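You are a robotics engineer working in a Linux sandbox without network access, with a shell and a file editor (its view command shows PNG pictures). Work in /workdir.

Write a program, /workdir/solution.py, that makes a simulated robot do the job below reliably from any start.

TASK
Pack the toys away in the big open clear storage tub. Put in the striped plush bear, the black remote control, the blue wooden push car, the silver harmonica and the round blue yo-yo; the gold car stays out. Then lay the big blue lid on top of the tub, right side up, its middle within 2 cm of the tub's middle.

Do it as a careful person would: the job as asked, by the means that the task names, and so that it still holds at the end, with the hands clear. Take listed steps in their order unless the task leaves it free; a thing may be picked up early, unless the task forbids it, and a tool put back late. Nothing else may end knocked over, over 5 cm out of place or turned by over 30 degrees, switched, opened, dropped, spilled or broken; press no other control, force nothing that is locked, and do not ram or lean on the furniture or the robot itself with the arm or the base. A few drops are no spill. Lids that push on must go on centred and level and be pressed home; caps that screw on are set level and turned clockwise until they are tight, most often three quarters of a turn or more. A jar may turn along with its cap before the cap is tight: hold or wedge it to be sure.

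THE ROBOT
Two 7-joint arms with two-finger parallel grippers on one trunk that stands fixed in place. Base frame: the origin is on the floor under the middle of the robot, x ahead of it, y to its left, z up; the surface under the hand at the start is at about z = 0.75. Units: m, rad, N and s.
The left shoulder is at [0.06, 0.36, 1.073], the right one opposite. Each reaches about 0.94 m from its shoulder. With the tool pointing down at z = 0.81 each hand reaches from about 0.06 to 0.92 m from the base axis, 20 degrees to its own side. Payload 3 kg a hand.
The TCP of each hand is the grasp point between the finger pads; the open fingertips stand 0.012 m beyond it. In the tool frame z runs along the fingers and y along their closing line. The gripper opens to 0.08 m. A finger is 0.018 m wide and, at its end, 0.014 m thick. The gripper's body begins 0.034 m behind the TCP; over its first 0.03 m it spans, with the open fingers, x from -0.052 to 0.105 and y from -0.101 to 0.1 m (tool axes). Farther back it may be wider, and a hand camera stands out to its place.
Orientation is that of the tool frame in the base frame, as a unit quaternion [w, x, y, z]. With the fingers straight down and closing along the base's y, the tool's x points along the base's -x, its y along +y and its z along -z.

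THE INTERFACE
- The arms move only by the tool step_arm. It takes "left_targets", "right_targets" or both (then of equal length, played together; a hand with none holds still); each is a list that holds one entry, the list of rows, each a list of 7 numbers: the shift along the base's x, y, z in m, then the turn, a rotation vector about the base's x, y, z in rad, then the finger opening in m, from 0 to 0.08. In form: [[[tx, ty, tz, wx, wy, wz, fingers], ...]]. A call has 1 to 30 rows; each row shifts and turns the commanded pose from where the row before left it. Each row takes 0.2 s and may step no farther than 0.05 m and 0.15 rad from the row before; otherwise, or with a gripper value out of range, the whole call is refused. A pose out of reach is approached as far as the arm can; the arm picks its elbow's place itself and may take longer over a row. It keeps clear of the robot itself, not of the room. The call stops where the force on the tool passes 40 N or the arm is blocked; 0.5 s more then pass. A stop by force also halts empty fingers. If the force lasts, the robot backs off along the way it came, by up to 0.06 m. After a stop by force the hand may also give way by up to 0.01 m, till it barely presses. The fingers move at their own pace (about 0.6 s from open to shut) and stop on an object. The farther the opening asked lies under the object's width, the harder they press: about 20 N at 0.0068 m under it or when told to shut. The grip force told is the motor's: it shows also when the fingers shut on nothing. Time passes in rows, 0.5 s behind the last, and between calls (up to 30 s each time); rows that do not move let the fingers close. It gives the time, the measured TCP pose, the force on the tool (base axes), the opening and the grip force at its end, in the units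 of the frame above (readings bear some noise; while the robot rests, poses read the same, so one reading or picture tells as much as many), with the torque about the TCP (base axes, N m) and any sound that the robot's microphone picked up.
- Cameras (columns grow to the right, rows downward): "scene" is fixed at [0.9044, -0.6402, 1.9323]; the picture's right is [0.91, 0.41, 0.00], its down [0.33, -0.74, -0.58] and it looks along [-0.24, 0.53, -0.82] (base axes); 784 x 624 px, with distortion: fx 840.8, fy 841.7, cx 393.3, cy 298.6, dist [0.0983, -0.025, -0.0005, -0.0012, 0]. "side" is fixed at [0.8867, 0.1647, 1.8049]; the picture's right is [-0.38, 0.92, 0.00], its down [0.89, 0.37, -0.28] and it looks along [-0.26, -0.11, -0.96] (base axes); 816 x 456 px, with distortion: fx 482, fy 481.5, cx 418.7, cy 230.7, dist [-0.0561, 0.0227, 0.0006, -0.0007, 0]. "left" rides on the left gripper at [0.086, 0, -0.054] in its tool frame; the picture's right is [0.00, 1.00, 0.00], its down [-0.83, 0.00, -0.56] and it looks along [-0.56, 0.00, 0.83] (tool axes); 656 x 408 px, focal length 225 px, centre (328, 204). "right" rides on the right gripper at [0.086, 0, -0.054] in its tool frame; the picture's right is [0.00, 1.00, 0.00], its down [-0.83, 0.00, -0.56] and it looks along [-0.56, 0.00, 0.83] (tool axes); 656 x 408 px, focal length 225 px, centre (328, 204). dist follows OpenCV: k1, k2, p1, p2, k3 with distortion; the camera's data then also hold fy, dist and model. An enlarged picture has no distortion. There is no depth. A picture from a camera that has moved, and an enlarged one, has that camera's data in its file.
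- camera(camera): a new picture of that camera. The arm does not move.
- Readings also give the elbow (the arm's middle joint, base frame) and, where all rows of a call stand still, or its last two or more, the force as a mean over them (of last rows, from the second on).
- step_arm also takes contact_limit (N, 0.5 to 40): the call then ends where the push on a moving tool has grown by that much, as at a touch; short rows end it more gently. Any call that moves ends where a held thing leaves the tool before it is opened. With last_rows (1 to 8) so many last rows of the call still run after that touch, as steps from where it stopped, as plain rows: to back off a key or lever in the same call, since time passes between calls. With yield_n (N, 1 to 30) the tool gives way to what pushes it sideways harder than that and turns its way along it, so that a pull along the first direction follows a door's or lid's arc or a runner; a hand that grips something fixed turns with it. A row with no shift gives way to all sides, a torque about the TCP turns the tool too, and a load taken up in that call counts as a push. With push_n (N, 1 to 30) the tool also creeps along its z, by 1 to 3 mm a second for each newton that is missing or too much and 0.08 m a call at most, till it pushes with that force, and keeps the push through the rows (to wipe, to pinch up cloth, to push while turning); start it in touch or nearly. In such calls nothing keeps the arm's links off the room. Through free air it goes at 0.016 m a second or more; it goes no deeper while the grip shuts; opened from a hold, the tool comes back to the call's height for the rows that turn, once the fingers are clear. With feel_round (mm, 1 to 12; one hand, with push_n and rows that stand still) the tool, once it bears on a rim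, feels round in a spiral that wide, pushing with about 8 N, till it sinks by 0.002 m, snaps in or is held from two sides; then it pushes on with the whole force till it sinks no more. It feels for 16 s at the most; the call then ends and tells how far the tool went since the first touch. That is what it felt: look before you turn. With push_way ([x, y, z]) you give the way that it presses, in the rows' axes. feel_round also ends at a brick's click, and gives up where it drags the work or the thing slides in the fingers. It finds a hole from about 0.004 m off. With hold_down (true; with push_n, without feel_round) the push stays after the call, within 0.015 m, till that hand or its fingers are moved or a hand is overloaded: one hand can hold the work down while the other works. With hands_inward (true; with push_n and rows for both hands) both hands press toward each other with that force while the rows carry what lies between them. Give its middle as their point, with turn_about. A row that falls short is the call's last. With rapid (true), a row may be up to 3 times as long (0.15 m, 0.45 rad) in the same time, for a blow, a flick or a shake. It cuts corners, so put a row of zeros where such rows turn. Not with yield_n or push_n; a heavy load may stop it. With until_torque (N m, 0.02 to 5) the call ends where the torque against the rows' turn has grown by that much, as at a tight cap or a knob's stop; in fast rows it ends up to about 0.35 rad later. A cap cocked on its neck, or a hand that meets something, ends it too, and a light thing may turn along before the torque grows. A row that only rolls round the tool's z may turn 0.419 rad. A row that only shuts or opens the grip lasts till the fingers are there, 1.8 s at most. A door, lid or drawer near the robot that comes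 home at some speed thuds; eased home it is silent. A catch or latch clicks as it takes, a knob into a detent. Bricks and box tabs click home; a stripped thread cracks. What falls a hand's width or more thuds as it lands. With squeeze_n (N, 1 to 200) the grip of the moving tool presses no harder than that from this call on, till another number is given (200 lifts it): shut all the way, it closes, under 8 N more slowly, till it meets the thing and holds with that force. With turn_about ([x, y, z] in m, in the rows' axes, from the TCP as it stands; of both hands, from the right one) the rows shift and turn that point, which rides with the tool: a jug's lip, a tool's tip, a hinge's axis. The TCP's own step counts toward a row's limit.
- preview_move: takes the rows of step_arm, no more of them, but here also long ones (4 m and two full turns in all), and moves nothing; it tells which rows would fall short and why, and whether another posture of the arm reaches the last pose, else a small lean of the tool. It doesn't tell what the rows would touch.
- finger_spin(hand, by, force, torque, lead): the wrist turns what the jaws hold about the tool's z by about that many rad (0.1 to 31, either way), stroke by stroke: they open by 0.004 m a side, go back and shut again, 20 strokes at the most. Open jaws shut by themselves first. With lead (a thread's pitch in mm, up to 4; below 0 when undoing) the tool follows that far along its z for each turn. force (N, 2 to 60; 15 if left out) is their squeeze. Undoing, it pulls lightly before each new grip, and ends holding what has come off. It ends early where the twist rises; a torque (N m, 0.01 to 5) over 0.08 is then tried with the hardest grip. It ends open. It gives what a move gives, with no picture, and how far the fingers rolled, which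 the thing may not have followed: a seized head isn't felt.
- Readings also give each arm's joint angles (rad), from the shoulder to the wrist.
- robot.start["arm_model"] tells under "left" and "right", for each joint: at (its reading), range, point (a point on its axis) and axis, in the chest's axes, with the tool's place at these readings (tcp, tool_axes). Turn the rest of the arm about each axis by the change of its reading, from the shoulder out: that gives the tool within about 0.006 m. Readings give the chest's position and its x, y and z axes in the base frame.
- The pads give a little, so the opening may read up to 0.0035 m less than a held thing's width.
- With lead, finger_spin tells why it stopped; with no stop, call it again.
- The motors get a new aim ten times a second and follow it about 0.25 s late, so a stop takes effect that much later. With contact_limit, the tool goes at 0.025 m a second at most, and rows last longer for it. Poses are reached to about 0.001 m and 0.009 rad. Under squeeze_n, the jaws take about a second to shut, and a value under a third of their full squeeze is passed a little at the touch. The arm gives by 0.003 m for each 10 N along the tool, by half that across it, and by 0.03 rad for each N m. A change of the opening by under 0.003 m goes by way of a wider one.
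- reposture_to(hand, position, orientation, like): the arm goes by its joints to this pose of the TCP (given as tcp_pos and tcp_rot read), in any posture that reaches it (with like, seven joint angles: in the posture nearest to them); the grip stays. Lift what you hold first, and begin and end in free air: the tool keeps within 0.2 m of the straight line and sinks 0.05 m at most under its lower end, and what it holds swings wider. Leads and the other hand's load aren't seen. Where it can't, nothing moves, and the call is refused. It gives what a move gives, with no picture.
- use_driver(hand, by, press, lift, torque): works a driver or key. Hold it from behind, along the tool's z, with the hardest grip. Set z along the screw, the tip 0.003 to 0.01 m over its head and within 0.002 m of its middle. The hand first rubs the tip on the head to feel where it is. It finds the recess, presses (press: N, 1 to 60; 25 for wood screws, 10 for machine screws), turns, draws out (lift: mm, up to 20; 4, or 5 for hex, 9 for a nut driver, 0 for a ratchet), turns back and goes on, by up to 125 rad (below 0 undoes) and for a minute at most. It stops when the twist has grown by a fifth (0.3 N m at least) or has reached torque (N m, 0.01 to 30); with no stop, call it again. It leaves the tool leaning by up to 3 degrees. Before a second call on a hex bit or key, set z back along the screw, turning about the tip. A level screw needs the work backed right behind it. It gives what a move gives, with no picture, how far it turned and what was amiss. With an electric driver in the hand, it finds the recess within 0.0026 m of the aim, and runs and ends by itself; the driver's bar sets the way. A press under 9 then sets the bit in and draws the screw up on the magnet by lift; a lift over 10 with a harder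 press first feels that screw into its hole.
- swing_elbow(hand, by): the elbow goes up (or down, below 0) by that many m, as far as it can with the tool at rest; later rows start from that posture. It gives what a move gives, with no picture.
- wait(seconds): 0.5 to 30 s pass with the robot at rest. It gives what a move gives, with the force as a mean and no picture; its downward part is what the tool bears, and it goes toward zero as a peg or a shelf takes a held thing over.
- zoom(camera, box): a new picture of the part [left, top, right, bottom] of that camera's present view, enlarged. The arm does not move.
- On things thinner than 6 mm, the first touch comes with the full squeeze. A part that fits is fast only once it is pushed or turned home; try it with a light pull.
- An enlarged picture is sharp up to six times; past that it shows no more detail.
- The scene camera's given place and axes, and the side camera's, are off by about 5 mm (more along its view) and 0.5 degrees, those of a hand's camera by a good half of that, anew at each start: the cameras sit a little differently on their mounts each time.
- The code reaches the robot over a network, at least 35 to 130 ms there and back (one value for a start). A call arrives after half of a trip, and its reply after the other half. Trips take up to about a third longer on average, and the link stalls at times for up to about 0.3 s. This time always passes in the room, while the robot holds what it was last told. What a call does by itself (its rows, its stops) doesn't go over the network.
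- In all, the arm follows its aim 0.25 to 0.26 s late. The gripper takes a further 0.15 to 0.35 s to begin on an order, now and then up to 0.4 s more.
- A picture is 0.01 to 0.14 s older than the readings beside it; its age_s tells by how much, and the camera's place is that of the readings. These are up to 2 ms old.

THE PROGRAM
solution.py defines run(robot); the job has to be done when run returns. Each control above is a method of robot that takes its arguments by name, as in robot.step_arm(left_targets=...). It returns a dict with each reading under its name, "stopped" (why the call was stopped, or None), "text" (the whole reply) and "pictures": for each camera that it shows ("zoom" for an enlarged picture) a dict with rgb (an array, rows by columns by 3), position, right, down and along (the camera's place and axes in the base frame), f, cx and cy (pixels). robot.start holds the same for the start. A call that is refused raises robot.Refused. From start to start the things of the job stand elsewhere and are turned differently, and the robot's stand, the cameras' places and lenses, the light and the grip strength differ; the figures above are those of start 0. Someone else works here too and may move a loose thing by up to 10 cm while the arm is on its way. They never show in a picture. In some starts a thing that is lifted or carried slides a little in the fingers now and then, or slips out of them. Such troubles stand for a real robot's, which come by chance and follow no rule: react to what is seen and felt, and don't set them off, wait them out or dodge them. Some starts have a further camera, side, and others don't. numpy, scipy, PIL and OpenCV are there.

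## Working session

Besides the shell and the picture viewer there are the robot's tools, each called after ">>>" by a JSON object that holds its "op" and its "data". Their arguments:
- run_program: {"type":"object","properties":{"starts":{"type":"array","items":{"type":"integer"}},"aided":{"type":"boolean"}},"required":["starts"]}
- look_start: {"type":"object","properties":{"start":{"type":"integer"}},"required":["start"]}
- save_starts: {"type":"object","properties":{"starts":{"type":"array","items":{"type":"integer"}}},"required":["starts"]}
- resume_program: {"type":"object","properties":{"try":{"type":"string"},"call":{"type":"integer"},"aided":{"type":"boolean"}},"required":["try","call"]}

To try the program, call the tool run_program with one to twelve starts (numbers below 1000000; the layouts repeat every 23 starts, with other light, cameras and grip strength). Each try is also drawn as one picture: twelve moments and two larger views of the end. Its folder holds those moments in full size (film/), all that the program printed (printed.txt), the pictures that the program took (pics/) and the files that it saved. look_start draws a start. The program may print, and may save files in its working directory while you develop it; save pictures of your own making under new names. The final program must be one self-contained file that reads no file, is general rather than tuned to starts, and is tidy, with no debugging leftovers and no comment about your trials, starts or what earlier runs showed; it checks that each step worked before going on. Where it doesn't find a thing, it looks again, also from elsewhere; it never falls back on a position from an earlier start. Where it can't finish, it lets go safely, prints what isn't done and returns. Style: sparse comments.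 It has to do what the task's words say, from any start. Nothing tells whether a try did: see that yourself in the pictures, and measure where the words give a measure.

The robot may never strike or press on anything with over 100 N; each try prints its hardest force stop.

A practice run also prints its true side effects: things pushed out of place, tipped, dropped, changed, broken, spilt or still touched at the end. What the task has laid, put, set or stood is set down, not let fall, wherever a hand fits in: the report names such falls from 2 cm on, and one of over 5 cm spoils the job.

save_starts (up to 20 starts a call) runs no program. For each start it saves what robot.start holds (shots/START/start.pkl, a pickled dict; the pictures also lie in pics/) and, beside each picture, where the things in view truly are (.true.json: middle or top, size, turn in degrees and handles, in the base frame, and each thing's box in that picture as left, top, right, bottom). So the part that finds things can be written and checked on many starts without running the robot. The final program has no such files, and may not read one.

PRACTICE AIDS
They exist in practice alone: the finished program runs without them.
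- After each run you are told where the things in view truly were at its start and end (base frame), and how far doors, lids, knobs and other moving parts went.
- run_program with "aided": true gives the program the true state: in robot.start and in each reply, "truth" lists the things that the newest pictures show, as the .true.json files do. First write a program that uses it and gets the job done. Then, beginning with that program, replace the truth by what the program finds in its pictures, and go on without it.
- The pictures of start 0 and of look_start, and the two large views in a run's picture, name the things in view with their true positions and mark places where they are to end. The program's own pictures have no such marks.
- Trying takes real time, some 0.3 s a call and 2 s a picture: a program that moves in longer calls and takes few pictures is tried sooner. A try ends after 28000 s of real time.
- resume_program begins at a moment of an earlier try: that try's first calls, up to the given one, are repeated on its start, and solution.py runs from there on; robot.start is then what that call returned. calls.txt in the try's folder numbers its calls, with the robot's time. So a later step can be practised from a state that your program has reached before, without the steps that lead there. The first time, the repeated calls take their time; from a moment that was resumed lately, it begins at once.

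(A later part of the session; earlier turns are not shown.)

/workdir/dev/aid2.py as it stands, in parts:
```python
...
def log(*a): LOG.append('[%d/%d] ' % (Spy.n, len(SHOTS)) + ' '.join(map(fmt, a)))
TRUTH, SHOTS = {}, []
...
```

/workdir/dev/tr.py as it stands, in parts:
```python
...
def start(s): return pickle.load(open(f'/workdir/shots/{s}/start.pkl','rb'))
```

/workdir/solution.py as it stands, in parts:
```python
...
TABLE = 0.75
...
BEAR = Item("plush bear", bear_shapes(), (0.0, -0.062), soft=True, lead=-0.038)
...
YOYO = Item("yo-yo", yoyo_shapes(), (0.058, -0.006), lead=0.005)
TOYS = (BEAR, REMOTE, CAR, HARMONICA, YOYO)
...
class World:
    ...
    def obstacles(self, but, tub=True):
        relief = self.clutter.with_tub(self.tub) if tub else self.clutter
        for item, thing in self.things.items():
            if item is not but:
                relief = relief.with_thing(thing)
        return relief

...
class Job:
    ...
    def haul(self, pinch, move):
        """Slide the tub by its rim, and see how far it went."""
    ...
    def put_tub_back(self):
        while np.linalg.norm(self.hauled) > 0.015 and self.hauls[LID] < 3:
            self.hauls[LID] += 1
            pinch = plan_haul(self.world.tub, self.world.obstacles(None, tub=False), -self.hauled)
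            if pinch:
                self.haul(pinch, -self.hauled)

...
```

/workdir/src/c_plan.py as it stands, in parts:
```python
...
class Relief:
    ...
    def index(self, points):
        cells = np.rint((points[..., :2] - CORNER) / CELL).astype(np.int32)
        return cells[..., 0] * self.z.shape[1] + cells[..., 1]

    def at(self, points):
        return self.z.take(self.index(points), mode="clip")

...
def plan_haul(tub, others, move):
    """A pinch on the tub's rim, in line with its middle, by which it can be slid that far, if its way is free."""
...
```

```bash
cd /workdir && cat src/a_base.py src/c_plan.py
```

```text
"""Pack five toys into the clear tub and lay the blue lid on it."""
from collections import Counter
from contextlib import suppress
from dataclasses import dataclass, replace
from functools import cached_property, lru_cache
from itertools import product

import cv2
import numpy as np
from scipy.ndimage import gaussian_filter1d
from scipy.optimize import least_squares
from scipy.spatial.transform import Rotation

TABLE = 0.75
SIDES = {"left": 1, "right": -1}
OTHER = {"left": "right", "right": "left"}
SHOULDER = {side: np.array([0.06, 0.36 * s, 1.073]) for side, s in SIDES.items()}
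WRIST_REACH = 0.7165
OPEN = 0.08
UP = np.array([0.0, 0.0, 1.0])
DOWN = np.diag([-1.0, 1.0, -1.0, 1.0])
DEG = np.pi / 180


class Halt(Exception):
    """A move or a check went wrong, so the step is begun anew."""


class GiveUp(Exception):
    """The job cannot be finished."""


# ---------------------------------------------------------------- poses (4 x 4)

def shift(x=0.0, y=0.0, z=0.0):
    pose = np.eye(4)
    pose[:3, 3] = x, y, z
    return pose


def turn(x=0.0, y=0.0, z=0.0):
    pose = np.eye(4)
    pose[:3, :3] = cv2.Rodrigues(np.array([x, y, z], float))[0]
    return pose


def on_table(x, y, yaw, height=0.0):
    return shift(x, y, TABLE + height) @ turn(z=yaw)


def at_height(pose, z):
    return shift(z=z - pose[2, 3]) @ pose


def apply(pose, points):
    return np.asarray(points) @ pose[:3, :3].T + pose[:3, 3]


def yaw_of(pose):
    return np.arctan2(pose[1, 0], pose[0, 0])


def wrap(angle, period=2 * np.pi):
    return (angle + period / 2) % period - period / 2


def rotvec(pose):
    return Rotation.from_matrix(pose[:3, :3]).as_rotvec()


def gap(a, b):
    return np.linalg.norm(a[:2, 3] - b[:2, 3])


def unit(vector):
    return vector / max(np.linalg.norm(vector), 1e-9)


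def lean_and_yaw(side, tool):
    """Split a tool pose into its lean and a yaw that is unwrapped to suit the last joint."""
    axis = np.array([tool[1, 2], -tool[0, 2], 0.0])
    lean = unit(axis) * np.arccos(np.clip(-tool[2, 2], -1, 1))
    out = tool[:2, 3] - SHOULDER[side][:2]
    middle = np.arctan2(out[1], out[0]) - SIDES[side] * np.pi / 4
    twist = wrap(yaw_of(turn(*-lean) @ tool @ DOWN) - middle)
    return lean, middle + twist, twist


def wrist_of(side, tool, rise=0.0):
    along = tool[:3, 2]
    flange = tool[:3, 3] - 0.207 * along
    back = SHOULDER[side] + rise * UP - flange
    return flange + 0.088 * unit(back - along * (back @ along))


def reachable(side, tool, spare=0.0):
    stretch = np.linalg.norm(wrist_of(side, tool) - SHOULDER[side])
    if not 0.23 < stretch < WRIST_REACH - spare:
        return False
    outward = tool[:2, 2] @ unit(tool[:2, 3] - SHOULDER[side][:2])
    if outward > 0.25 + stretch:
        return False
    return abs(lean_and_yaw(side, tool)[2]) < 2.6


# ---------------------------------------------------------------- planning

CELL = 0.002
CORNER = np.array([0.0, -1.0])
GRID = np.stack(np.meshgrid(np.arange(680), np.arange(1000), indexing="ij"), -1) * CELL + CORNER


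def disc(radius):
    return cv2.getStructuringElement(cv2.MORPH_ELLIPSE, (2 * int(round(radius)) + 1,) * 2)


def squircle_norm(pose, points, power=3.08):
    local = (points - pose[:2, 3]) @ pose[:2, :2]
    return (np.abs(local) ** power).sum(-1) ** (1 / power)


class Relief:
    """Heights over the table on a fine grid; all that is under a height counts as solid."""

    def __init__(self, z=None):
        self.z = np.zeros(GRID.shape[:2], np.float32) if z is None else z.astype(np.float32)

    def __or__(self, other):
        return Relief(np.maximum(self.z, other.z))

    def index(self, points):
        cells = np.rint((points[..., :2] - CORNER) / CELL).astype(np.int32)
        return cells[..., 0] * self.z.shape[1] + cells[..., 1]

    def at(self, points):
        return self.z.take(self.index(points), mode="clip")

    def with_thing(self, thing):
        points = apply(thing.pose, thing.shape.skin)
        z = np.zeros_like(self.z)
        np.maximum.at(z.reshape(-1), self.index(points) % z.size, points[:, 2] - TABLE)
        return self | Relief(cv2.morphologyEx(z, cv2.MORPH_CLOSE, disc(2)))

    def with_tub(self, tub):
        i, j = ((tub[:2, 3] - CORNER) / CELL).astype(int)
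        window = np.s_[max(0, i - 80):i + 80, max(0, j - 80):j + 80]
        norm = squircle_norm(tub, GRID[window])
        z = np.zeros_like(self.z)
        z[window] = np.clip((norm - TUB_WALL) / TUB_TAPER, TUB_FLOOR, TUB_HEIGHT) * (norm < TUB_RIM + 0.003)
        return self | Relief(z)

    def grown(self, margin):
        return Relief(cv2.dilate(self.z, disc(margin / CELL)))

    def overlap(self, points):
        """How far the deepest of these points lies under the relief."""
        return (self.at(points) + TABLE - points[:, 2]).max()

    def sweep(self, points, move):
        return max(self.overlap(points + part * move * (1, 1, 0)) for part in np.linspace(0.07, 1, 14))

    def hurdle(self, points, move):
        """How far the points that are clear now must rise to stay clear along this level move."""
        return self.sweep(points[self.at(points) + TABLE < points[:, 2] + 0.001], move)

    def landing(self, offsets, spots):
        """The height at which a cloud of points, lowered at each spot, first touches."""
        index = self.index(spots)[:, None] + self.index(offsets[:, :2] + CORNER)
        return (self.z.take(index, mode="clip") - offsets[:, 2].astype(np.float32)).max(1)


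@dataclass
class Grasp:
    side: str
    tool: np.ndarray
    held: np.ndarray
    grip: Grip
    opening: float
    cost: float


@dataclass
class Stow:
    tool: np.ndarray
    rest: np.ndarray
    fall: float
    cost: float


# The arm picks its own posture, so the forearm may hang this much lower than reckoned.
SAG = 0.02


def forearm_skin(side, tool):
    """Points round the wrist joint and the forearm, which holds it from the inner side."""
    wrist = wrist_of(side, tool, 0.2)
    inward = SIDES[side] * unit(np.cross(wrist - tool[:3, 3], tool[:3, 2]))
    back = SHOULDER[side] + 0.2 * UP - wrist
    back = unit(back - inward * (back @ inward))
    frame = shift(*wrist)
    frame[:3, :3] = np.column_stack([back, np.cross(inward, back), inward])
    rings = [squircle(radius, z, 24, 2) for z, radius in zip(np.linspace(-0.055, 0.125, 10), [0.04] + [0.05] * 8 + [0.035])]
    rings += [squircle(0.047, d, 24, 2)[:, ::-1] + (0, 0, 0.08 - 0.35 * d) for d in np.arange(0.02, 0.24, 0.015)]
    return apply(frame, np.vstack(rings))


def repeats(tool, tried, within=0.012):
    return sum(gap(tool, old) < within and np.abs(tool - old)[:3, :3].max() < 0.2 for old in tried)


def approaches(toy, thing):
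    """The reachable tool poses for each grip, with how the thing then sits in the hand and a cost for leaning."""
    shape = thing.shape
    turns = np.arange(0, 360, 10) if shape.round else (0, 180)
    rolls = (0, 8, -8) if shape.round else (0, 8, -8, 16, -16, 24, -24)
    skews = (0,) if shape.round or toy.soft else (0, 15, -15)
    pitches = [0] + [s * pitch for pitch in (8, 16, 24, 30, 34, 38, 42, 46) for s in (1, -1)]
    for half_turn, roll, skew, pitch in product(turns, rolls, skews, pitches):
        lying = thing.pose @ turn(z=half_turn * DEG) if shape.round else thing.pose
        pitched = turn(y=pitch * DEG) @ DOWN
        attitude = turn(z=skew * DEG) @ turn(x=roll * DEG) @ pitched
        cost = abs(pitch) / 16 + abs(roll) / (16 if toy.soft else 5) + abs(skew) / 5
        sides = list(SIDES)
        for grip in shape.grips:
            square = shift(grip.x, grip.y, grip.z) @ turn(z=0 if shape.round else grip.angle + half_turn * DEG)
            tool = lying @ square @ attitude
            for side in [side for side in sides if reachable(side, tool)]:
                # A hard thing squares itself to the pads as they shut.
                held = np.linalg.inv(square @ (attitude if toy.soft else pitched))
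                yield Grasp(side, tool, held, grip, OPEN, cost + grip.risk + 0.6 * (not reachable(side, tool, 0.006)))
                if shape.round:
                    sides.remove(side)


def grasps(toy, thing, others, tried):
    """The ways to grip a thing from above, the plainest and roomiest first."""
    own = Relief().with_thing(thing)
    tight, roomy = others.grown(0.003), others.grown(0.012)
    sole = apply(thing.pose, thing.shape.sole)
    wedged = max(0, tight.overlap(sole))
    found = []
    for grasp in approaches(toy, thing):
        options = []
        for slack, slack_cost in ((0.024, 0.0), (0.012, 0.7)):
            opening = min(OPEN, grasp.grip.width + slack)
            hand = apply(grasp.tool, hand_skin(opening))
            if own.overlap(hand) <= (0.012 if toy.soft else -0.001) and hand[:, 2].min() > TABLE + 0.002:
                squeeze = 600 * max(0, tight.overlap(hand) + 0.002) + min(1, 100 * max(0, roomy.overlap(hand) + 0.003))
                options.append((slack_cost + squeeze, opening))
        if options:
            cost, opening = min(options)
            squared = np.c_[apply(grasp.tool @ grasp.held, thing.shape.sole)[:, :2], sole[:, 2]]
            cost += 300 * max(0, tight.overlap(squared) - wedged)
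            graze = roomy.overlap(forearm_skin(grasp.side, grasp.tool))
            cost += 600 * max(0, graze) + 200 * max(0, graze + SAG / 2) + repeats(grasp.tool, tried)
            found.append(replace(grasp, opening=opening, cost=grasp.cost + cost))
    return sorted(found, key=lambda grasp: grasp.cost)


def release_opening(toy, grip):
    return min(OPEN, grip.width + (0.008 if toy.soft else 0.007))


def berths(toy, tub, packed):
    """The toy's place in those turns and mirrorings of the packing pattern that best agree with what is in the tub.

    The harmonica's is on the remote, or on the car's roof if it would press the remote's keys.
    """
    if toy is HARMONICA and CAR in packed and any(thing.shape.keys_take_load for thing in packed.values()):
        return [packed[CAR].pose @ shift(CABIN)]
    frames = [tub @ turn(z=k * np.pi / 2) @ np.diag([mirror, 1.0, 1.0, 1.0])
              for k, mirror in product(range(4), (1, -1))]
    misfit = np.array([sum(gap(frame @ shift(*other.berth), thing.pose) for other, thing in packed.items())
                       for frame in frames])
    return [frame @ shift(*toy.berth) for frame, off in zip(frames, misfit) if off < misfit.min() + 0.02]


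class Packer:
    """Finds where a held toy can be set down in the tub: low, steady, and with room for the hand."""

    def __init__(self, tub, packed, margin=0.0):
        self.tub, self.packed = tub, packed
        walls, hard, soft = Relief().with_tub(tub), Relief(), Relief()
        for toy, thing in packed.items():
            if toy.soft:
                soft = soft.with_thing(thing)
            else:
                hard = hard.with_thing(thing)
        self.ground = walls | hard | soft
        self.padded = walls.grown(0.004 + margin) | hard.grown(0.002 + margin / 2) | soft
        squashed = Relief(cv2.erode(soft.z, disc(2)) - 0.008)
        self.snug = walls.grown(0.002 + margin) | hard.grown(0.002 + margin / 2) | squashed
        steps = np.arange(-0.072, 0.073, 0.004)
        spots = np.stack(np.meshgrid(steps, steps), -1).reshape(-1, 2) + np.rint(tub[:2, 3] / CELL) * CELL
        self.spots = spots[squircle_norm(tub, spots) < 0.072]

    def best(self, toy, shape, grasp):
        """Try the toy's berth with ample room round the hand, then with little, then the whole tub."""
        step = 30 if shape.round else 90
        stow = self.search(toy, shape, grasp, self.padded, 0.022, step)
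        if not stow or stow.cost > 0.03:
            stow = self.search(toy, shape, grasp, self.snug, 0.022, step, stow)
        if not stow or stow.cost > 0.04:
            stow = self.search(toy, shape, grasp, self.padded, 1.0, 22.5, stow)
        return stow

    def search(self, toy, shape, grasp, bounds, stray, yaw_step, best=None):
        hand = hand_skin(release_opening(toy, grasp.grip))
        to_tool = shift(*-shape.middle) @ np.linalg.inv(grasp.held)
        rolls = (0, 15, -15, 24, -24, 30, -30, 36, -36) if toy.soft else (0, 7, -7, 14, -14)
        pitches = (0, 10, -10, 20, -20, 30, -30) if shape.round else (0, 8, -8)
        quarters = [(shape.sole[:, 0] * a > 0.004) & (shape.sole[:, 1] * b > 0.003)
                    for a, b in product((1, -1), repeat=2)]
        bed = self.ground if toy.soft else bounds
        pull = 1.5 if toy.soft else 0.5
        # A round toy slides off a perch.
        gravity = 1.0 if shape.round else 0.3
        places = berths(toy, self.tub, self.packed)
        for yaw in yaw_of(self.tub) + np.arange(0, 360, yaw_step) * DEG:
            off = np.min([np.linalg.norm(self.spots - place[:2, 3], axis=1)
                          + (0 if shape.round else 0.04 * abs(wrap(yaw - yaw_of(place), np.pi)))
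                          for place in places], 0)
            spots, off = self.spots[off < stray], off[off < stray]
            if not len(spots):
                continue
            sole = apply(turn(z=yaw), shape.sole)
            props = np.array([self.ground.landing(sole[quarter], spots) for quarter in quarters])
            rest, wobble = props.mean(0), np.ptp(props, axis=0)
            top = props.max(0) + shape.height + 0.3 * wobble
            base = gravity * rest + 0.5 * wobble + pull * off + 10 * np.maximum(0, top - HEADROOM)
            for roll, pitch in product(rolls, pitches):
                tilt_cost = (abs(roll) * (0.2 if toy.soft else 1) + abs(pitch)) * 0.0003
                keep = np.flatnonzero(base + tilt_cost < (best.cost if best else 1.0))
                if not len(keep):
                    continue
                attitude = turn(z=yaw) @ turn(y=pitch * DEG) @ turn(x=roll * DEG)
                cloud = apply(attitude @ to_tool, hand)
                cloud = cloud[cloud[:, 2] < TUB_HEIGHT - shape.middle[2]]
                height = np.maximum(bounds.landing(cloud, spots[keep]) + 0.001,
                                    bed.landing(apply(attitude, shape.sole - shape.middle), spots[keep]))
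                fall = np.maximum(0, height - shape.middle[2] - rest[keep])
                cost = base[keep] + tilt_cost + fall + 2 * np.maximum(0, fall - 0.015)
                for i in np.argsort(cost)[:6]:
                    if best and cost[i] >= best.cost:
                        break
                    tool = shift(*spots[keep[i]], TABLE + height[i]) @ attitude @ to_tool
                    if (reachable(grasp.side, tool, 0.006) and reachable(grasp.side, shift(z=0.17) @ tool, 0.003)
                            and self.padded.overlap(forearm_skin(grasp.side, tool)) < -SAG):
                        best = Stow(tool, on_table(*spots[keep[i]], yaw, rest[keep[i]]), fall[i], cost[i])
                        break
        return best


def plan_stow(toy, thing, options, packer):
    """The grasp that gives the best pick and set-down together, with that set-down."""
    best, stows = None, {}
    for grasp in options:
        if (best and grasp.cost > best[0] - 0.3) or len(stows) >= 24:
            break
        key = (grasp.side, np.round(grasp.held, 3).tobytes())
        if grasp.grip.risk or key in stows:
            continue
        stow = stows[key] = packer.best(toy, thing.shape, grasp)
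        if stow and (best is None or grasp.cost + 100 * stow.cost < best[0]):
            best = (grasp.cost + 100 * stow.cost, grasp, stow)
    return best and best[1:]


def clearings(thing, others, tub):
    """Moves of all directions and lengths to free places that are easy to pick from, with their costs, the best first."""
    sole = apply(thing.pose, thing.shape.sole) - thing.pose[:3, 3]
    spots = GRID[::5, ::5].reshape(-1, 2)
    way = np.linalg.norm(spots - thing.pose[:2, 3], axis=1)
    spots, way = spots[way < 0.3], way[way < 0.3]
    cost = 4 * way + 1000 * others.grown(0.012).landing(sole, spots) + 30 * others.grown(0.034).landing(sole, spots)
    cost += 30 * np.maximum(0, 0.245 - squircle_norm(tub, spots)) + 100 * (spots[:, 0] < 0.42)
    stretch = {side: np.linalg.norm(spots - SHOULDER[side][:2], axis=1) for side in SIDES}
    packers = [side for side in SIDES if np.linalg.norm(tub[:2, 3] - SHOULDER[side][:2]) < 0.78] or SIDES
    cost += 40 * np.maximum(0, np.min([stretch[side] for side in packers], 0) - 0.775)
    ranked = np.argsort(cost)[:np.count_nonzero(cost < 8)]
    sector = np.arctan2(*(spots - thing.pose[:2, 3]).T) // (15 * DEG) + 100 * np.digitize(way, (0.02, 0.05, 0.09, 0.15))
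    choice = ranked[np.sort(np.unique(sector[ranked], return_index=True)[1])]
    return [(np.append(spots[i], TABLE) - thing.pose[:3, 3], cost[i]) for i in choice]


def plan_draw(thing, options, others, tub):
    """A grasp, a move to a clearing, and the lift needed on the way there."""
    near, moves = others.grown(0.012), clearings(thing, others, tub)
    best = None
    for grasp in options[:12]:
        body = np.vstack([apply(grasp.tool, hand_skin(grasp.opening)), apply(thing.pose, thing.shape.sole)])
        before = forearm_skin(grasp.side, grasp.tool)
        for move, cost in moves:
            if best and grasp.cost + cost > best[0]:
                break
            tool = shift(*move) @ grasp.tool
            if not reachable(grasp.side, tool):
                continue
            after = forearm_skin(grasp.side, tool)
            clash = max(0, near.overlap(apply(tool, hand_skin(grasp.opening))), near.overlap(after) + SAG)
            hurdle = max(near.hurdle(body, move), others.hurdle(body, move))
            for relief in (near, others):
                graze = relief.sweep(np.vstack([before, after - move]), move)
                if graze > relief.overlap(before) + 0.003:
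                    hurdle = max(hurdle, graze + SAG)
            lift = 0.0015 if hurdle < 0.001 else hurdle + 0.015 / (1 + grasp.grip.risk)
            total = grasp.cost + cost + 600 * clash + (10 + 8 * grasp.grip.risk ** 2) * lift
            if lift < 0.14 and (best is None or total < best[0]):
                best = (total, grasp, move, lift)
    return best and best[1:]


# The fingertips come and go this far along the tool, which takes them under the tub's overhang.
PORCH = shift(z=-0.03)


def unsheltered(tub, points):
    """Those points that are not in the nook under the tub's overhang."""
    height, norm = points[:, 2] - TABLE, squircle_norm(tub, points[:, :2])
    return points[(height > 0.08) | (norm < TUB_WALL + 0.004 + TUB_TAPER * height) | (norm > TUB_RIM + 0.01)]


def presses(toy, thing, others, tub, tried, on_top):
    """The ways for the shut fingertips to bear on a thing or to stand behind its end, the plainest and roomiest first."""
    shape, own = thing.shape, Relief().with_thing(thing)
    tight, roomy = others.grown(0.003), others.grown(0.012)
    end = shape.hull[:, 0].max()
    places = shape.perches if on_top else (-end - 0.022, end + 0.022)
    found = []
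    for x, yaw, pitch in product(places, np.arange(0, 360, 10) * DEG, (0, 15, -15, 30, -30, 42, -42, 52, -52)):
        spot = apply(thing.pose @ turn(z=yaw * shape.round), (x, 0, shape.height))
        attitude = turn(y=pitch * DEG) @ DOWN @ shift(0.009 * np.sign(pitch), 0, -0.012)
        tool = on_table(*spot[:2], yaw_of(thing.pose) + yaw, own.at(spot) if on_top else 0.012) @ attitude
        sides, hand = [side for side in SIDES if reachable(side, tool)], apply(tool, hand_skin(0.0))
        if not sides or own.overlap(hand) > (0.02 if toy.soft else 0.005):
            continue
        cost = 4 + abs(pitch) / 16 + 1.5 * abs(x / end if on_top else np.sin(2 * yaw)) + 2 * repeats(tool, tried)
        cost += 600 * max(0, tight.overlap(np.vstack([unsheltered(tub, hand), apply(tool @ PORCH, hand_skin(0.0))])) + 0.002)
        cost += min(1, 100 * max(0, roomy.overlap(hand) + 0.003))
        for side in sides:
            if roomy.overlap(forearm_skin(side, tool)) < -2 * SAG:
                found.append(Grasp(side, tool, np.linalg.inv(tool) @ thing.pose, Grip(x, shape.height, 0.0), 0.0, cost))
    return sorted(found, key=lambda press: press.cost)


def plan_drag(toy, thing, others, tub, tried, on_top):
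    """For a thing that there is no room to grip: a place for the fingertips, and a move that slides it to a clearing."""
    tight, roomy = others.grown(0.003), others.grown(0.012)
    sole, grip = apply(thing.pose, thing.shape.sole), thing.shape.grips[0]
    picker = apply(thing.pose @ shift(grip.x, grip.y, grip.z) @ DOWN, hand_skin(OPEN))
    moves = [(move * (1, 1, 0), cost + 40 * max(0, roomy.overlap(picker + move)) + 20 * max(0, roomy.hurdle(sole, move)))
             for move, cost in clearings(thing, others, tub)
             if np.linalg.norm(move[:2]) > 0.03 and tight.hurdle(sole, move) < 0.001]
    best = None
    for press in presses(toy, thing, others, tub, tried, on_top)[:80]:
        hand, offset = apply(press.tool, hand_skin(0.0)), apply(press.tool, (0, 0, 0.004)) - thing.middle
        lead = toy.lead if on_top else -0.95 * abs(press.grip.x)
        for move, cost in moves:
            tool, total = shift(*move) @ press.tool, press.cost + cost
            if best and total > best[0] or offset @ unit(move) > lead or not reachable(press.side, tool):
                continue
            total += 600 * max(0, tight.hurdle(hand, move), tight.overlap(hand + move))
            forearm = np.vstack([forearm_skin(press.side, press.tool), forearm_skin(press.side, tool) - move])
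            if (best is None or total < best[0]) and roomy.sweep(forearm, move) < -2 * SAG:
                best = (total, replace(press, cost=total - cost), move)
    return best and best[1:]


def plan_haul(tub, others, move):
    """A pinch on the tub's rim, in line with its middle, by which it can be slid that far, if its way is free."""
    if others.grown(0.012).hurdle(apply(tub, TUB.skin), move) > 0.001:
        return None
    rim = apply(tub, squircle(TUB_RIM - 0.002, TUB_HEIGHT - 0.003))
    ahead = np.array([unit(point - rim.mean(0)) @ move for point in rim])
    found = []
    for side, i, half_turn in product(SIDES, (ahead.argmax(), ahead.argmin()), (0, np.pi)):
        x, y, _ = rim[i] - rim[i - 1]
        tool = shift(*rim[i]) @ turn(z=np.arctan2(y, x) + half_turn) @ DOWN
        if all(reachable(side, shift(*step) @ tool, 0.01) for step in (0.1 * UP, 0 * UP, move)):
            cost = np.linalg.norm(rim[i] - SHOULDER[side]) + 0.1 * abs(lean_and_yaw(side, tool)[2])
            found.append(Grasp(side, tool, np.linalg.inv(tool) @ tub, Grip(0.0, TUB_HEIGHT, 0.006), 0.03, cost))
    return min(found, key=lambda pinch: pinch.cost, default=None)


def plan_room(toy, thing, others, tub, limit):
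    """The pinch and the shortest slide that take the tub out of the way of a grasp that costs less than the limit."""
    walls = Relief().with_tub(tub).grown(0.03)
    limbs = [np.vstack([apply(grasp.tool, hand_skin(grasp.opening)), forearm_skin(grasp.side, grasp.tool) - SAG * UP])
             for grasp in grasps(toy, thing, others, [])[:3] if grasp.cost < limit]
    for length, bearing, limb in product(np.arange(0, 0.13, 0.01), np.arange(0, 360, 15) * DEG, limbs):
        move = apply(turn(z=bearing), (length, 0, 0))
        if walls.overlap(limb - move) < 0 and (pinch := plan_haul(tub, others.with_thing(thing), move)):
            return (pinch, move) if length > 0.015 else None
    return None


def sagging(held):
    """How the lid sits in the hand, roughly, once it hangs by the pinched edge."""
    edge = np.linalg.inv(held)[:3, 3]
    return held @ shift(*edge) @ turn(*10 * DEG * unit(np.cross(edge, UP))) @ shift(*-edge)


def plan_lid(lid, tub, others, tried):
    """A grasp on the lid's bead, and the lid's pose on the tub."""
    near = others.grown(0.012)
    grip, opening = Grip(0.0, 0.015, 0.016, y=LID_BEAD, leeway=0.009), 0.04
    plans = []
    for side, edge, half_turn, quarter, pitch in product(SIDES, range(4), (0, np.pi), range(4), (0, 0.2, -0.2, 0.4, -0.4)):
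        pinch = turn(z=edge * np.pi / 2) @ shift(0, grip.y, grip.z + 0.01 * abs(pitch)) @ turn(z=half_turn) @ turn(y=pitch) @ DOWN
        seat = shift(z=LID_SEAT) @ turn(z=quarter * np.pi / 2)
        goal = tub @ seat
        tools = [lid @ pinch, goal @ pinch]
        if not all(reachable(side, shift(z=dz) @ tool, 0.01) for tool in tools for dz in (0, 0.1)):
            continue
        outer = [SIDES[side] * (tool[1, 3] - thing[1, 3]) / LID_BEAD for tool, thing in zip(tools, (lid, goal))]
        cost = abs(wrap(yaw_of(goal) - yaw_of(lid))) - 0.5 * outer[1] - 0.2 * outer[0] + repeats(tools[0], tried, 0.06)
        cost += 0.2 * sum(abs(lean_and_yaw(side, tool)[2]) for tool in tools)
        cost += 5 * abs(pitch) + 20 * (1 + tools[0][2, 2])
        cost += 600 * max(0, near.overlap(apply(tools[0], hand_skin(opening))), near.overlap(forearm_skin(side, tools[0])) + SAG)
        # The height of a leaning lid is known only roughly, so the fingers feel on down for it.
        raised = tools[0][2, 3] - pinch[2, 3] - TABLE
        extra = raised if raised < 0.02 else 0.005
        deep = replace(grip, leeway=grip.leeway + max(extra, 0))
        plans.append((Grasp(side, shift(z=-extra) @ tools[0], np.linalg.inv(pinch), deep, opening, cost), seat))
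    if not plans:
        raise Halt("no hand reaches both the lid and the tub")
    return min(plans, key=lambda plan: plan[0].cost)
```

```bash
cd /workdir && cat src/e_arm.py src/f_world.py
```

```text
# ---------------------------------------------------------------- moving

TRAVEL = TABLE + 0.22
UPPER_ARM, FOREARM = 0.3266, 0.3928


def plain_posture(side, tool):
    """Joint angles, roughly, with the elbow upright between shoulder and wrist."""
    x, y, z = reach = wrist_of(side, tool) - SHOULDER[side]
    span = min(np.linalg.norm(reach), WRIST_REACH)
    raised = np.arccos((span ** 2 + UPPER_ARM ** 2 - FOREARM ** 2) / (2 * span * UPPER_ARM))
    bent = np.arccos((span ** 2 - UPPER_ARM ** 2 - FOREARM ** 2) / (2 * FOREARM * UPPER_ARM))
    shoulder, elbow = np.arctan2(np.hypot(x, y), z) - raised - 14.6 * DEG, bent + 26.7 * DEG
    wrist = np.pi - shoulder - elbow - np.arcsin(tool[:2, 2] @ unit(reach[:2]))
    s = SIDES[side]
    return np.array([-s * np.arctan2(y, x), shoulder, 0, elbow, 0, wrist, s * lean_and_yaw(side, tool)[2] - np.pi / 4])


class Arms:
    """Straight, guarded moves of the two hands, and their latest readings."""

    def __init__(self, robot):
        self.robot, self.reading = robot, robot.start
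        self.aim = {side: self.pose(side) for side in SIDES}
        self.opening = dict.fromkeys(SIDES, OPEN)

    def pose(self, side):
        pose = shift(*self.reading[f"{side}_tcp_pos"])
        pose[:3, :3] = Rotation.from_quat(np.roll(self.reading[f"{side}_tcp_rot"], -1)).as_matrix()
        return pose

    def width(self, side):
        return self.reading[f"{side}_width"]

    def holds(self, side):
        self.reading = self.robot.wait(seconds=0.5)
        return self.opening[side] == 0 and self.width(side) > 0.005

    def rows(self, side, waypoints, stride):
        rows, here = [], self.aim[side]
        for goal in waypoints:
            start, end = (np.r_[pose[:3, 3], np.hstack(lean_and_yaw(side, pose)[:2])] for pose in (here, goal))
            change = end - start
            swing = np.linalg.norm(change[3:6]) + abs(change[6])
            count = int(np.ceil(max(np.linalg.norm(change[:3]) / stride, swing / min(0.14, 5 * stride), 1)))
            pace = np.ones(count) if count < 3 else np.r_[0.3, 0.7, np.ones(count), 0.6, 0.3, 0.15]
            for part in np.cumsum(pace) / pace.sum():
                state = start + part * change
                there = shift(*state[:3]) @ turn(*state[3:6]) @ turn(z=state[6]) @ DOWN
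                step = np.r_[there[:3, 3] - here[:3, 3], rotvec(there @ np.linalg.inv(here)), self.opening[side]]
                rows.append(step.tolist())
                here = there
        return rows

    def follow(self, routes, stride, **options):
        """Move the hands along their waypoints, to arrive together, until a stop; gives how far short they ended."""
        rows = {side: self.rows(side, route, stride) for side, route in routes.items()}
        count = max(map(len, rows.values()))
        for side in rows:
            rows[side][:0] = [[0.0] * 6 + [float(self.opening[side])]] * (count - len(rows[side]))
        for first in range(0, count, 30):
            targets = {f"{side}_targets": [rows[side][first:first + 30]] for side in rows}
            self.reading = self.robot.step_arm(**targets, **options)
            if self.reading["stopped"]:
                break
        misses = []
        for side, route in routes.items():
            off = np.linalg.inv(self.pose(side)) @ route[-1]
            misses.append(max(np.linalg.norm(off[:3, 3]), 0.1 * np.linalg.norm(rotvec(off))))
            self.aim[side] = self.pose(side) if self.reading["stopped"] or misses[-1] > 0.006 else route[-1]
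        return max(misses)

    def go_both(self, routes, stride=0.04):
        if self.follow(routes, stride) > 0.012 or self.reading["stopped"]:
            raise Halt(self.reading["stopped"] or "the arm fell short")

    def go(self, side, *waypoints, stride=0.04):
        self.go_both({side: waypoints}, stride)

    def feel(self, side, goal, force=2.5, via=()):
        """Creep toward the goal until a touch; gives the way that is left."""
        self.aim[side] = self.pose(side)
        return self.follow({side: [*via, goal]}, 0.004, contact_limit=force)

    def ease(self, side):
        """Take the load off fingertips that bear on something, since they may snag there as they shut."""
        if self.reading[f"{side}_contact_force"][2] > 1.5:
            self.follow({side: [shift(z=0.0018) @ self.aim[side]]}, 0.004)

    def back_off(self, side, step):
        self.aim[side] = self.pose(side)
        self.follow({side: [shift(z=0.004) @ self.aim[side] @ step]}, 0.01)

    def set_fingers(self, side, opening, squeeze=200):
        self.opening[side] = opening
        self.follow({side: [self.aim[side]]}, 0.04, squeeze_n=squeeze)

    def route(self, side, goal):
        """Up, across at a height that clears the tub, and down."""
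        here = self.aim[side]
        if gap(here, goal) < 0.012 and np.abs(here - goal)[:3, :3].max() < 0.12:
            return [goal]
        return [at_height(pose, TRAVEL) for pose in (here, goal) if pose[2, 3] < TRAVEL - 0.005] + [goal]

    def unwind(self, side):
        """Bring a drifted elbow upright, since the arm cannot stretch out from such a posture."""
        if abs(self.reading[f"{side}_joint angles"][2]) < 0.4:
            return
        self.follow({side: [at_height(self.aim[side], max(self.aim[side][2, 3], TRAVEL + 0.03))]}, 0.04)
        pose = self.pose(side)
        with suppress(self.robot.Refused):
            self.reading = self.robot.reposture_to(
                hand=side, position=pose[:3, 3].tolist(), like=plain_posture(side, pose).tolist(),
                orientation=np.roll(Rotation.from_matrix(pose[:3, :3]).as_quat(), 1).tolist())
            self.aim[side] = pose

    def travel(self, goals):
        """Take the empty hands to these poses, opening them on the way."""
        for side in goals:
            self.unwind(side)
            self.opening[side] = OPEN
        self.go_both({side: self.route(side, goal) for side, goal in goals.items()})

    def park(self, side):
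        rest = shift(0.52, 0.6 * SIDES[side], TABLE + 0.33) @ DOWN
        if gap(self.aim[side], rest) > 0.02:
            self.travel({side: rest})

    def reach(self, side, goal):
        self.park(OTHER[side])
        self.travel({side: goal})


# ---------------------------------------------------------------- keeping track

# Camera places for the left hand, mirrored for the right: x, y, height, heading and slant.
TOURS = (((0.40, 0.24, 0.36, 0, 12), (0.58, 0.36, 0.30, -75, 26), (0.62, 0.20, 0.32, -5, 32), (0.56, 0.44, 0.36, 0, 20)),
         ((0.66, 0.34, 0.32, 0, 24), (0.52, 0.17, 0.36, -15, 14), (0.34, 0.30, 0.34, -40, 14), (0.42, 0.50, 0.38, 15, 14)))
FOUND, SEEN = 0.52, 0.4


def nearer_side(point):
    return "left" if point[1] > 0 else "right"


def vantage(side, point, aside):
    """A pose for looking down on a point, as steeply as the reach allows."""
    out = point[:2] - SHOULDER[side][:2]
    heading, height = np.arctan2(out[1], out[0]), np.clip(point[2] - TABLE + 0.26, 0.31, 0.37)
    for slant in np.arange(8, 60, 4) * DEG:
        place = apply(shift(*point) @ turn(z=heading), (-0.31 * np.tan(slant - 8 * DEG), aside, 0))
        tool = looking_from(*place[:2], height, heading, slant)
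        if reachable(side, tool, 0.02):
            break
    return tool


def drift(a, b):
    """The farthest that any point of a thing lies apart between two sightings."""
    if a.shape is not b.shape:
        return np.inf
    return np.linalg.norm(apply(a.pose, a.shape.hull) - apply(b.pose, a.shape.hull), axis=1).max()


class World:
    """What is known of the things, and the looks that keep it up to date."""

    def __init__(self, robot, arms):
        self.robot, self.arms = robot, arms
        self.mounts = dict.fromkeys(SIDES, np.eye(4))
        self.tub = self.clutter = None
        self.mapped = False
        self.things, self.lost = {}, {}
        self.vacated = []
        self.inspection = None

    def lose(self, item, point):
        self.things.pop(item, None)
        self.lost[item] = point

    def put(self, item, thing):
        self.lost.pop(item, None)
        self.things[item] = thing

    def in_tub(self, point, margin=0.0):
        return squircle_norm(self.tub, point[..., :2]) < TUB_WALL + margin

    def packed(self, but=None):
        return {item: thing for item, thing in self.things.items()
                if item in TOYS and item is not but and self.in_tub(thing.middle)}

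    def blue_toys(self):
        return [self.things[toy] for toy in (CAR, YOYO) if toy in self.things]

    def over_tub(self, but=None):
        """What may hide the tub or a toy in it."""
        lid = self.things.get(LID)
        return list(self.packed(but).values()) + ([lid] if lid and lid.top > TABLE + 0.05 else [])

    def obstacles(self, but, tub=True):
        relief = self.clutter.with_tub(self.tub) if tub else self.clutter
        for item, thing in self.things.items():
            if item is not but:
                relief = relief.with_thing(thing)
        return relief

    def surround(self, item):
        others = [thing for other, thing in self.things.items() if other is not item and other is not LID]
        if item is LID or item in self.packed():
            return Surround(others)
        return Surround(others + [Sighting(TUB, self.tub)], self.clutter)

    def shoot(self, side):
        picture = self.robot.camera(camera=side)["pictures"][side]
        return View(side, picture, self.arms.width(side), self.mounts[side])

    def look_over(self, point, side=None):
        side = side or nearer_side(point)
        views = []
        for aside in (-0.06, 0.06):
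            self.arms.reach(side, vantage(side, point, aside))
            views.append(self.shoot(side))
        return views

    def look_back(self, side, place, height):
        """A view with the hand turned round, which takes the camera farther out."""
        back = SHOULDER[side][:2] - place
        self.arms.reach(side, looking_from(*place, height, np.arctan2(back[1], back[0]), 20 * DEG))
        return self.shoot(side)

    def look_behind_tub(self):
        middle = self.tub[:2, 3]
        return [self.look_back(nearer_side(middle), middle + 0.22 * np.array([np.cos(bearing), np.sin(bearing)]), 0.33)
                for bearing in (-55 * DEG, 0, 55 * DEG)]

    def shows_key(self, remote):
        """Tells whether the remote's orange key is to be seen, so that it does not lie on it."""
        key = apply(remote.pose, next(part.skin for part in remote.shape.parts if part.colour == "orange"))
        middle, across = key.mean(0), remote.pose[:3, 1]
        place = middle + 3 * across * (across @ (middle - remote.middle))
        with suppress(Halt):
            view = self.look_back(nearer_side(place), place[:2], 0.26)
            return np.mean(sample(view.paints["orange"], view.project(key)[None])) > 0.45
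        return False

    def survey(self):
        """Look over the whole table, and again from elsewhere, until all is found."""
        for number, tour in enumerate(TOURS * 2):
            views = []
            for x, y, height, heading, slant in tour:
                self.arms.travel({side: looking_from(x, s * y, height, s * heading * DEG, slant * DEG)
                                  for side, s in SIDES.items()})
                views += map(self.shoot, SIDES)
            if not (self.calibrate(views, 0.85 - 0.1 * number) if self.tub is None else self.find_tub(views)):
                continue
            if number > 1 or not self.mapped:
                self.clutter, self.mapped = map_clutter(views), False
            for item in (LID, BEAR, CAR, YOYO, REMOTE, HARMONICA):
                if item not in self.things:
                    self.find(item, views)
            if len(self.things) > len(TOYS):
                if not self.mapped:
                    self.clutter, self.mapped = map_clutter(views, [*self.things.values(), Sighting(TUB, self.tub)]), True
                return
        missing = ["tub"] if self.tub is None else [item.name for item in (*TOYS, LID) if item not in self.things]
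        raise GiveUp("these are not to be seen: " + ", ".join(missing))

    def calibrate(self, views, least_share):
        """Find the empty tub together with how the cameras sit on their mounts, from these views and steep ones."""
        rough = search_tub(views, mounts=self.mounts)
        if not rough:
            return False
        steep = [view for side in SIDES for view in self.look_over(rough[0][:3, 3], side)]
        close = search_tub(steep, mounts=rough[1])
        if not close or gap(rough[0], close[0]) > 0.012:
            return False
        tub, mounts, share = fit_tub(steep + views, close[0], mounts=close[1])
        if share < least_share:
            return False
        self.tub, self.mounts = tub, mounts
        for view in views:
            view.remount(mounts[view.side])
        return True

    def move_tub(self, tub):
        tub = on_table(*tub[:2, 3], yaw_of(self.tub) + wrap(yaw_of(tub) - yaw_of(self.tub), np.pi / 2))
        for thing in self.packed().values():
            thing.pose = tub @ np.linalg.inv(self.tub) @ thing.pose
        self.tub = tub

    def correct_tub(self, tub, views, hiders):
        """A single view is trusted only for a clear move, the more so when the lid hides most of the rim."""
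        covered = any(thing.shape is LID_SHAPE for thing in [*hiders, *self.over_tub()])
        if len(views) > 1 or gap(tub, self.tub) > (0.018 if covered else 0.006):
            self.move_tub(tub)

    def track_tub(self, views, hiders=()):
        """Tells whether the tub is still seen about where it was."""
        tub, _, share = fit_tub(views, self.tub, [*hiders, *self.over_tub()])
        seen = share > 0.7 or share > 0.4 and gap(tub, self.tub) < 0.006
        if seen:
            self.correct_tub(tub, views, hiders)
        return seen

    def find_tub(self, views, hiders=()):
        if self.track_tub(views, hiders):
            return True
        fit = search_tub(views, hiders)
        if fit:
            self.correct_tub(fit[0], views, hiders)
        return bool(fit)

    def find(self, item, views):
        """Search these views for a thing outside the tub."""
        surround = self.surround(item)
        allowed = (PLAN[..., 0] > 0.2) & (np.abs(PLAN[..., 1]) < 0.7)
        if item is not LID:
            taken = self.clutter
            for thing in surround.things:
                taken = taken if thing.shape is TUB else taken.with_thing(thing)
            allowed &= (taken.at(PLAN) == 0) & ~self.in_tub(PLAN, 0.008)
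        misses = sum(np.linalg.norm(PLAN - place[:2], axis=2) < 0.03 for other, place in self.vacated if other is item)
        allowed &= misses < (2 if self.mapped else 1)
        may_lean = item is LID and item in self.lost
        thing = find_thing(views, item, surround, allowed, (0.0, 0.05, LID_SEAT) if may_lean else (0.0,))
        if thing and may_lean:
            lid = fit_lid(views, thing, self.blue_toys())
            propped = lid.tilt > 5 * DEG or max(lid.top, thing.top) > TABLE + 0.04
            if lid.score > thing.score + (-0.02 if propped else 0.025):
                thing = lid
        if thing and thing.score > FOUND:
            self.put(item, thing)
        return item in self.things

    def recheck(self, item, side):
        """The thing as this hand sees it now, near where it was."""
        thing = self.things[item]
        matcher = Matcher([self.shoot(side)], thing, self.surround(item))
        best = matcher.fit(thing, FLAT)
        if self.arms.aim[side][2, 3] > thing.top + 0.03 and thing.tilt < DEG:
            other = matcher.fit_any(item, thing)
            best = other if other.score > best.score + 0.015 else best
        return matcher.scored(best)

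    def inspect(self):
        """Measure the tub and what lies in it or on it."""
        lid = self.things.get(LID)
        if lid and (self.in_tub(lid.middle) or lid.bottom > TABLE + 0.07):
            return self.inspect_lid(lid)
        views = self.look_over(self.tub[:3, 3])
        if not self.find_tub(views):
            return self.survey()
        if self.inspection:
            for view, earlier in zip(views, self.inspection[0]):
                # Steel has the colour of the tub's floor, so there it shows only as a change.
                new = novelty(view, earlier, self.tub @ np.linalg.inv(self.inspection[1]))
                view.paints.update({colour: view.paints[colour] * new for colour in ("steel", "steel flank")})
        for toy in TOYS[::-1]:
            if toy in self.packed() or toy in self.lost and self.in_tub(self.lost[toy], 0.1):
                self.find_inside(toy, views)
        if HARMONICA in self.things and HARMONICA not in self.packed():
            self.inspection = views, self.tub

    def inspect_lid(self, lid):
        lid = fit_lid(self.look_over(lid.middle), lid, self.blue_toys())
        if lid.score < FOUND:
            return self.lose(LID, lid.middle)
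        self.put(LID, lid)
        # The lid lies this low only with the rim in its groove, and then it shows where the tub is.
        if lid.tilt < 2 * DEG and abs(lid.pose[2, 3] - TABLE - LID_SEAT) < 0.003:
            self.move_tub(lid.pose)

    def find_inside(self, toy, views):
        surround = Surround(self.over_tub(toy))
        fits = []
        if toy in self.things:
            matcher = Matcher(views, self.things[toy], surround)
            if matcher.whole < 0.6:
                return
            fits.append(matcher.scored(matcher.fit(self.things[toy], LOOSE)))
        if not fits or fits[0].score < FOUND:
            fits.append(find_thing(views, toy, surround, self.in_tub(PLAN), (TUB_FLOOR, 0.04)))
        best = max(filter(None, fits), key=lambda fit: fit.score, default=None)
        risen = best and toy in self.things and best.top > self.things[toy].top + 0.02
        if best and best.score > (FOUND if risen else SEEN):
            self.put(toy, best)

    def refresh(self):
        """Look for what was lost round where it was last, then in the tub and behind it, then everywhere."""
        if self.tub is None:
            self.survey()
        for item, point in list(self.lost.items()):
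            self.find(item, self.look_over(point))
        self.inspect()
        for item in list(self.lost):
            self.find(item, self.look_behind_tub())
        if self.lost:
            self.vacated += self.lost.items()
            self.survey()
```

```bash
cd /workdir && python3 - <<'E'
import re
p='src/c_plan.py'; s=open(p).read()
s=s.replace('return (self.at(points) + TABLE - points[:, 2]).max()','return (self.at(points) + TABLE - points[:, 2]).max(initial=-1.0)')
open(p,'w').write(s)
E
cat > dev/e27.py <<'E'


_pack = Job.pack
DONE = set()
def forced(j, rng):
    w = j.world; o = w.obstacles(None, tub=False)
    for _ in range(200):
        a = rng.uniform(0, 2 * np.pi); move = rng.uniform(.06, .10) * np.array([np.cos(a), np.sin(a), 0])
        p = plan_haul(w.tub, o, move)
        if p:
            t0 = dict(TRUTH['clear storage tub']); j.haul(p, move); t1 = TRUTH['clear storage tub']
            return log('TEST true move', np.subtract(t1['centre'], t0['centre']), 'yaw', t1['yaw'] - t0['yaw'])
    log('TEST no haul')
def pack(j, toy):
    if toy in (BEAR, YOYO) and toy not in DONE:
        DONE.add(toy)
        rng = np.random.default_rng(int(j.arms.robot.start['pictures']['left']['rgb'][:20].sum()) + TOYS.index(toy))
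        forced(j, rng)
        if toy is BEAR:
            j.put_tub_back(); j.hauls.clear(); log('TEST back', TRUTH['clear storage tub']['centre'], TRUTH['clear storage tub']['yaw'])
        return
    _pack(j, toy)
Job.pack = pack
E
dev/build.sh dev/truthpose.py dev/aid2.py dev/e27.py; python3 -c "import ast;ast.parse(open('solution.py').read())"; cat dev/stub.py; grep -n "camera\|^ *2[0-9][0-9] " runs/075_start394/calls.txt | tail -60 | cut -c1-140
```

```text
def run(robot):
    s = robot.start
    print({k[5:]: s[k] for k in ("left_tcp_pos", "left_tcp_rot", "left_contact_force", "left_joint angles", "left_elbow")}, s["stopped"])
    for c in ("scene", "right"):
        r = robot.camera(camera=c)
246:246 589.1 s step_arm
247:247 590.1 s step_arm
248:248 592.3 s step_arm
249:249 593.3 s wait
250:250 600.0 s step_arm
251:251 601.2 s step_arm
252:252 605.5 s step_arm
253:253 606.6 s step_arm
254:254 610.0 s step_arm
255:255 612.2 s step_arm
256:256 613.1 s reposture_to
257:257 619.7 s step_arm
258:258 621.1 s step_arm
259:259 621.8 s step_arm
260:260 623.5 s reposture_to
261:261 627.9 s step_arm
262:262 627.9 s camera
263:263 630.3 s step_arm
264:264 630.3 s camera
265:265 635.7 s step_arm
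266:266 636.4 s step_arm
267:267 638.5 s reposture_to
268:268 642.2 s step_arm
269:269 642.3 s camera
270:270 644.5 s step_arm
271:271 644.5 s camera
272:272 655.2 s step_arm
273:273 661.3 s step_arm
274:274 661.4 s camera
275:275 662.4 s step_arm
276:276 667.0 s step_arm
277:277 667.0 s camera
278:278 669.0 s step_arm
279:279 675.3 s step_arm
280:280 675.4 s camera
281:281 676.4 s step_arm
282:282 683.0 s step_arm
283:283 684.3 s step_arm
284:284 685.4 s wait
285:285 686.5 s step_arm
286:286 689.5 s step_arm
287:287 696.1 s step_arm
288:288 699.8 s step_arm
289:289 699.9 s camera
290:290 700.7 s step_arm
291:291 702.1 s reposture_to
292:292 704.5 s step_arm
293:293 704.5 s camera
294:294 712.5 s step_arm
295:295 712.5 s camera
296:296 714.0 s step_arm
297:297 718.8 s step_arm
298:298 718.9 s camera
299:299 720.3 s step_arm
302:302 731.6 s camera
304:304 733.8 s camera
306:306 734.9 s camera
310:310 740.9 s camera
315:315 751.6 s camera
317:317 753.9 s camera
```

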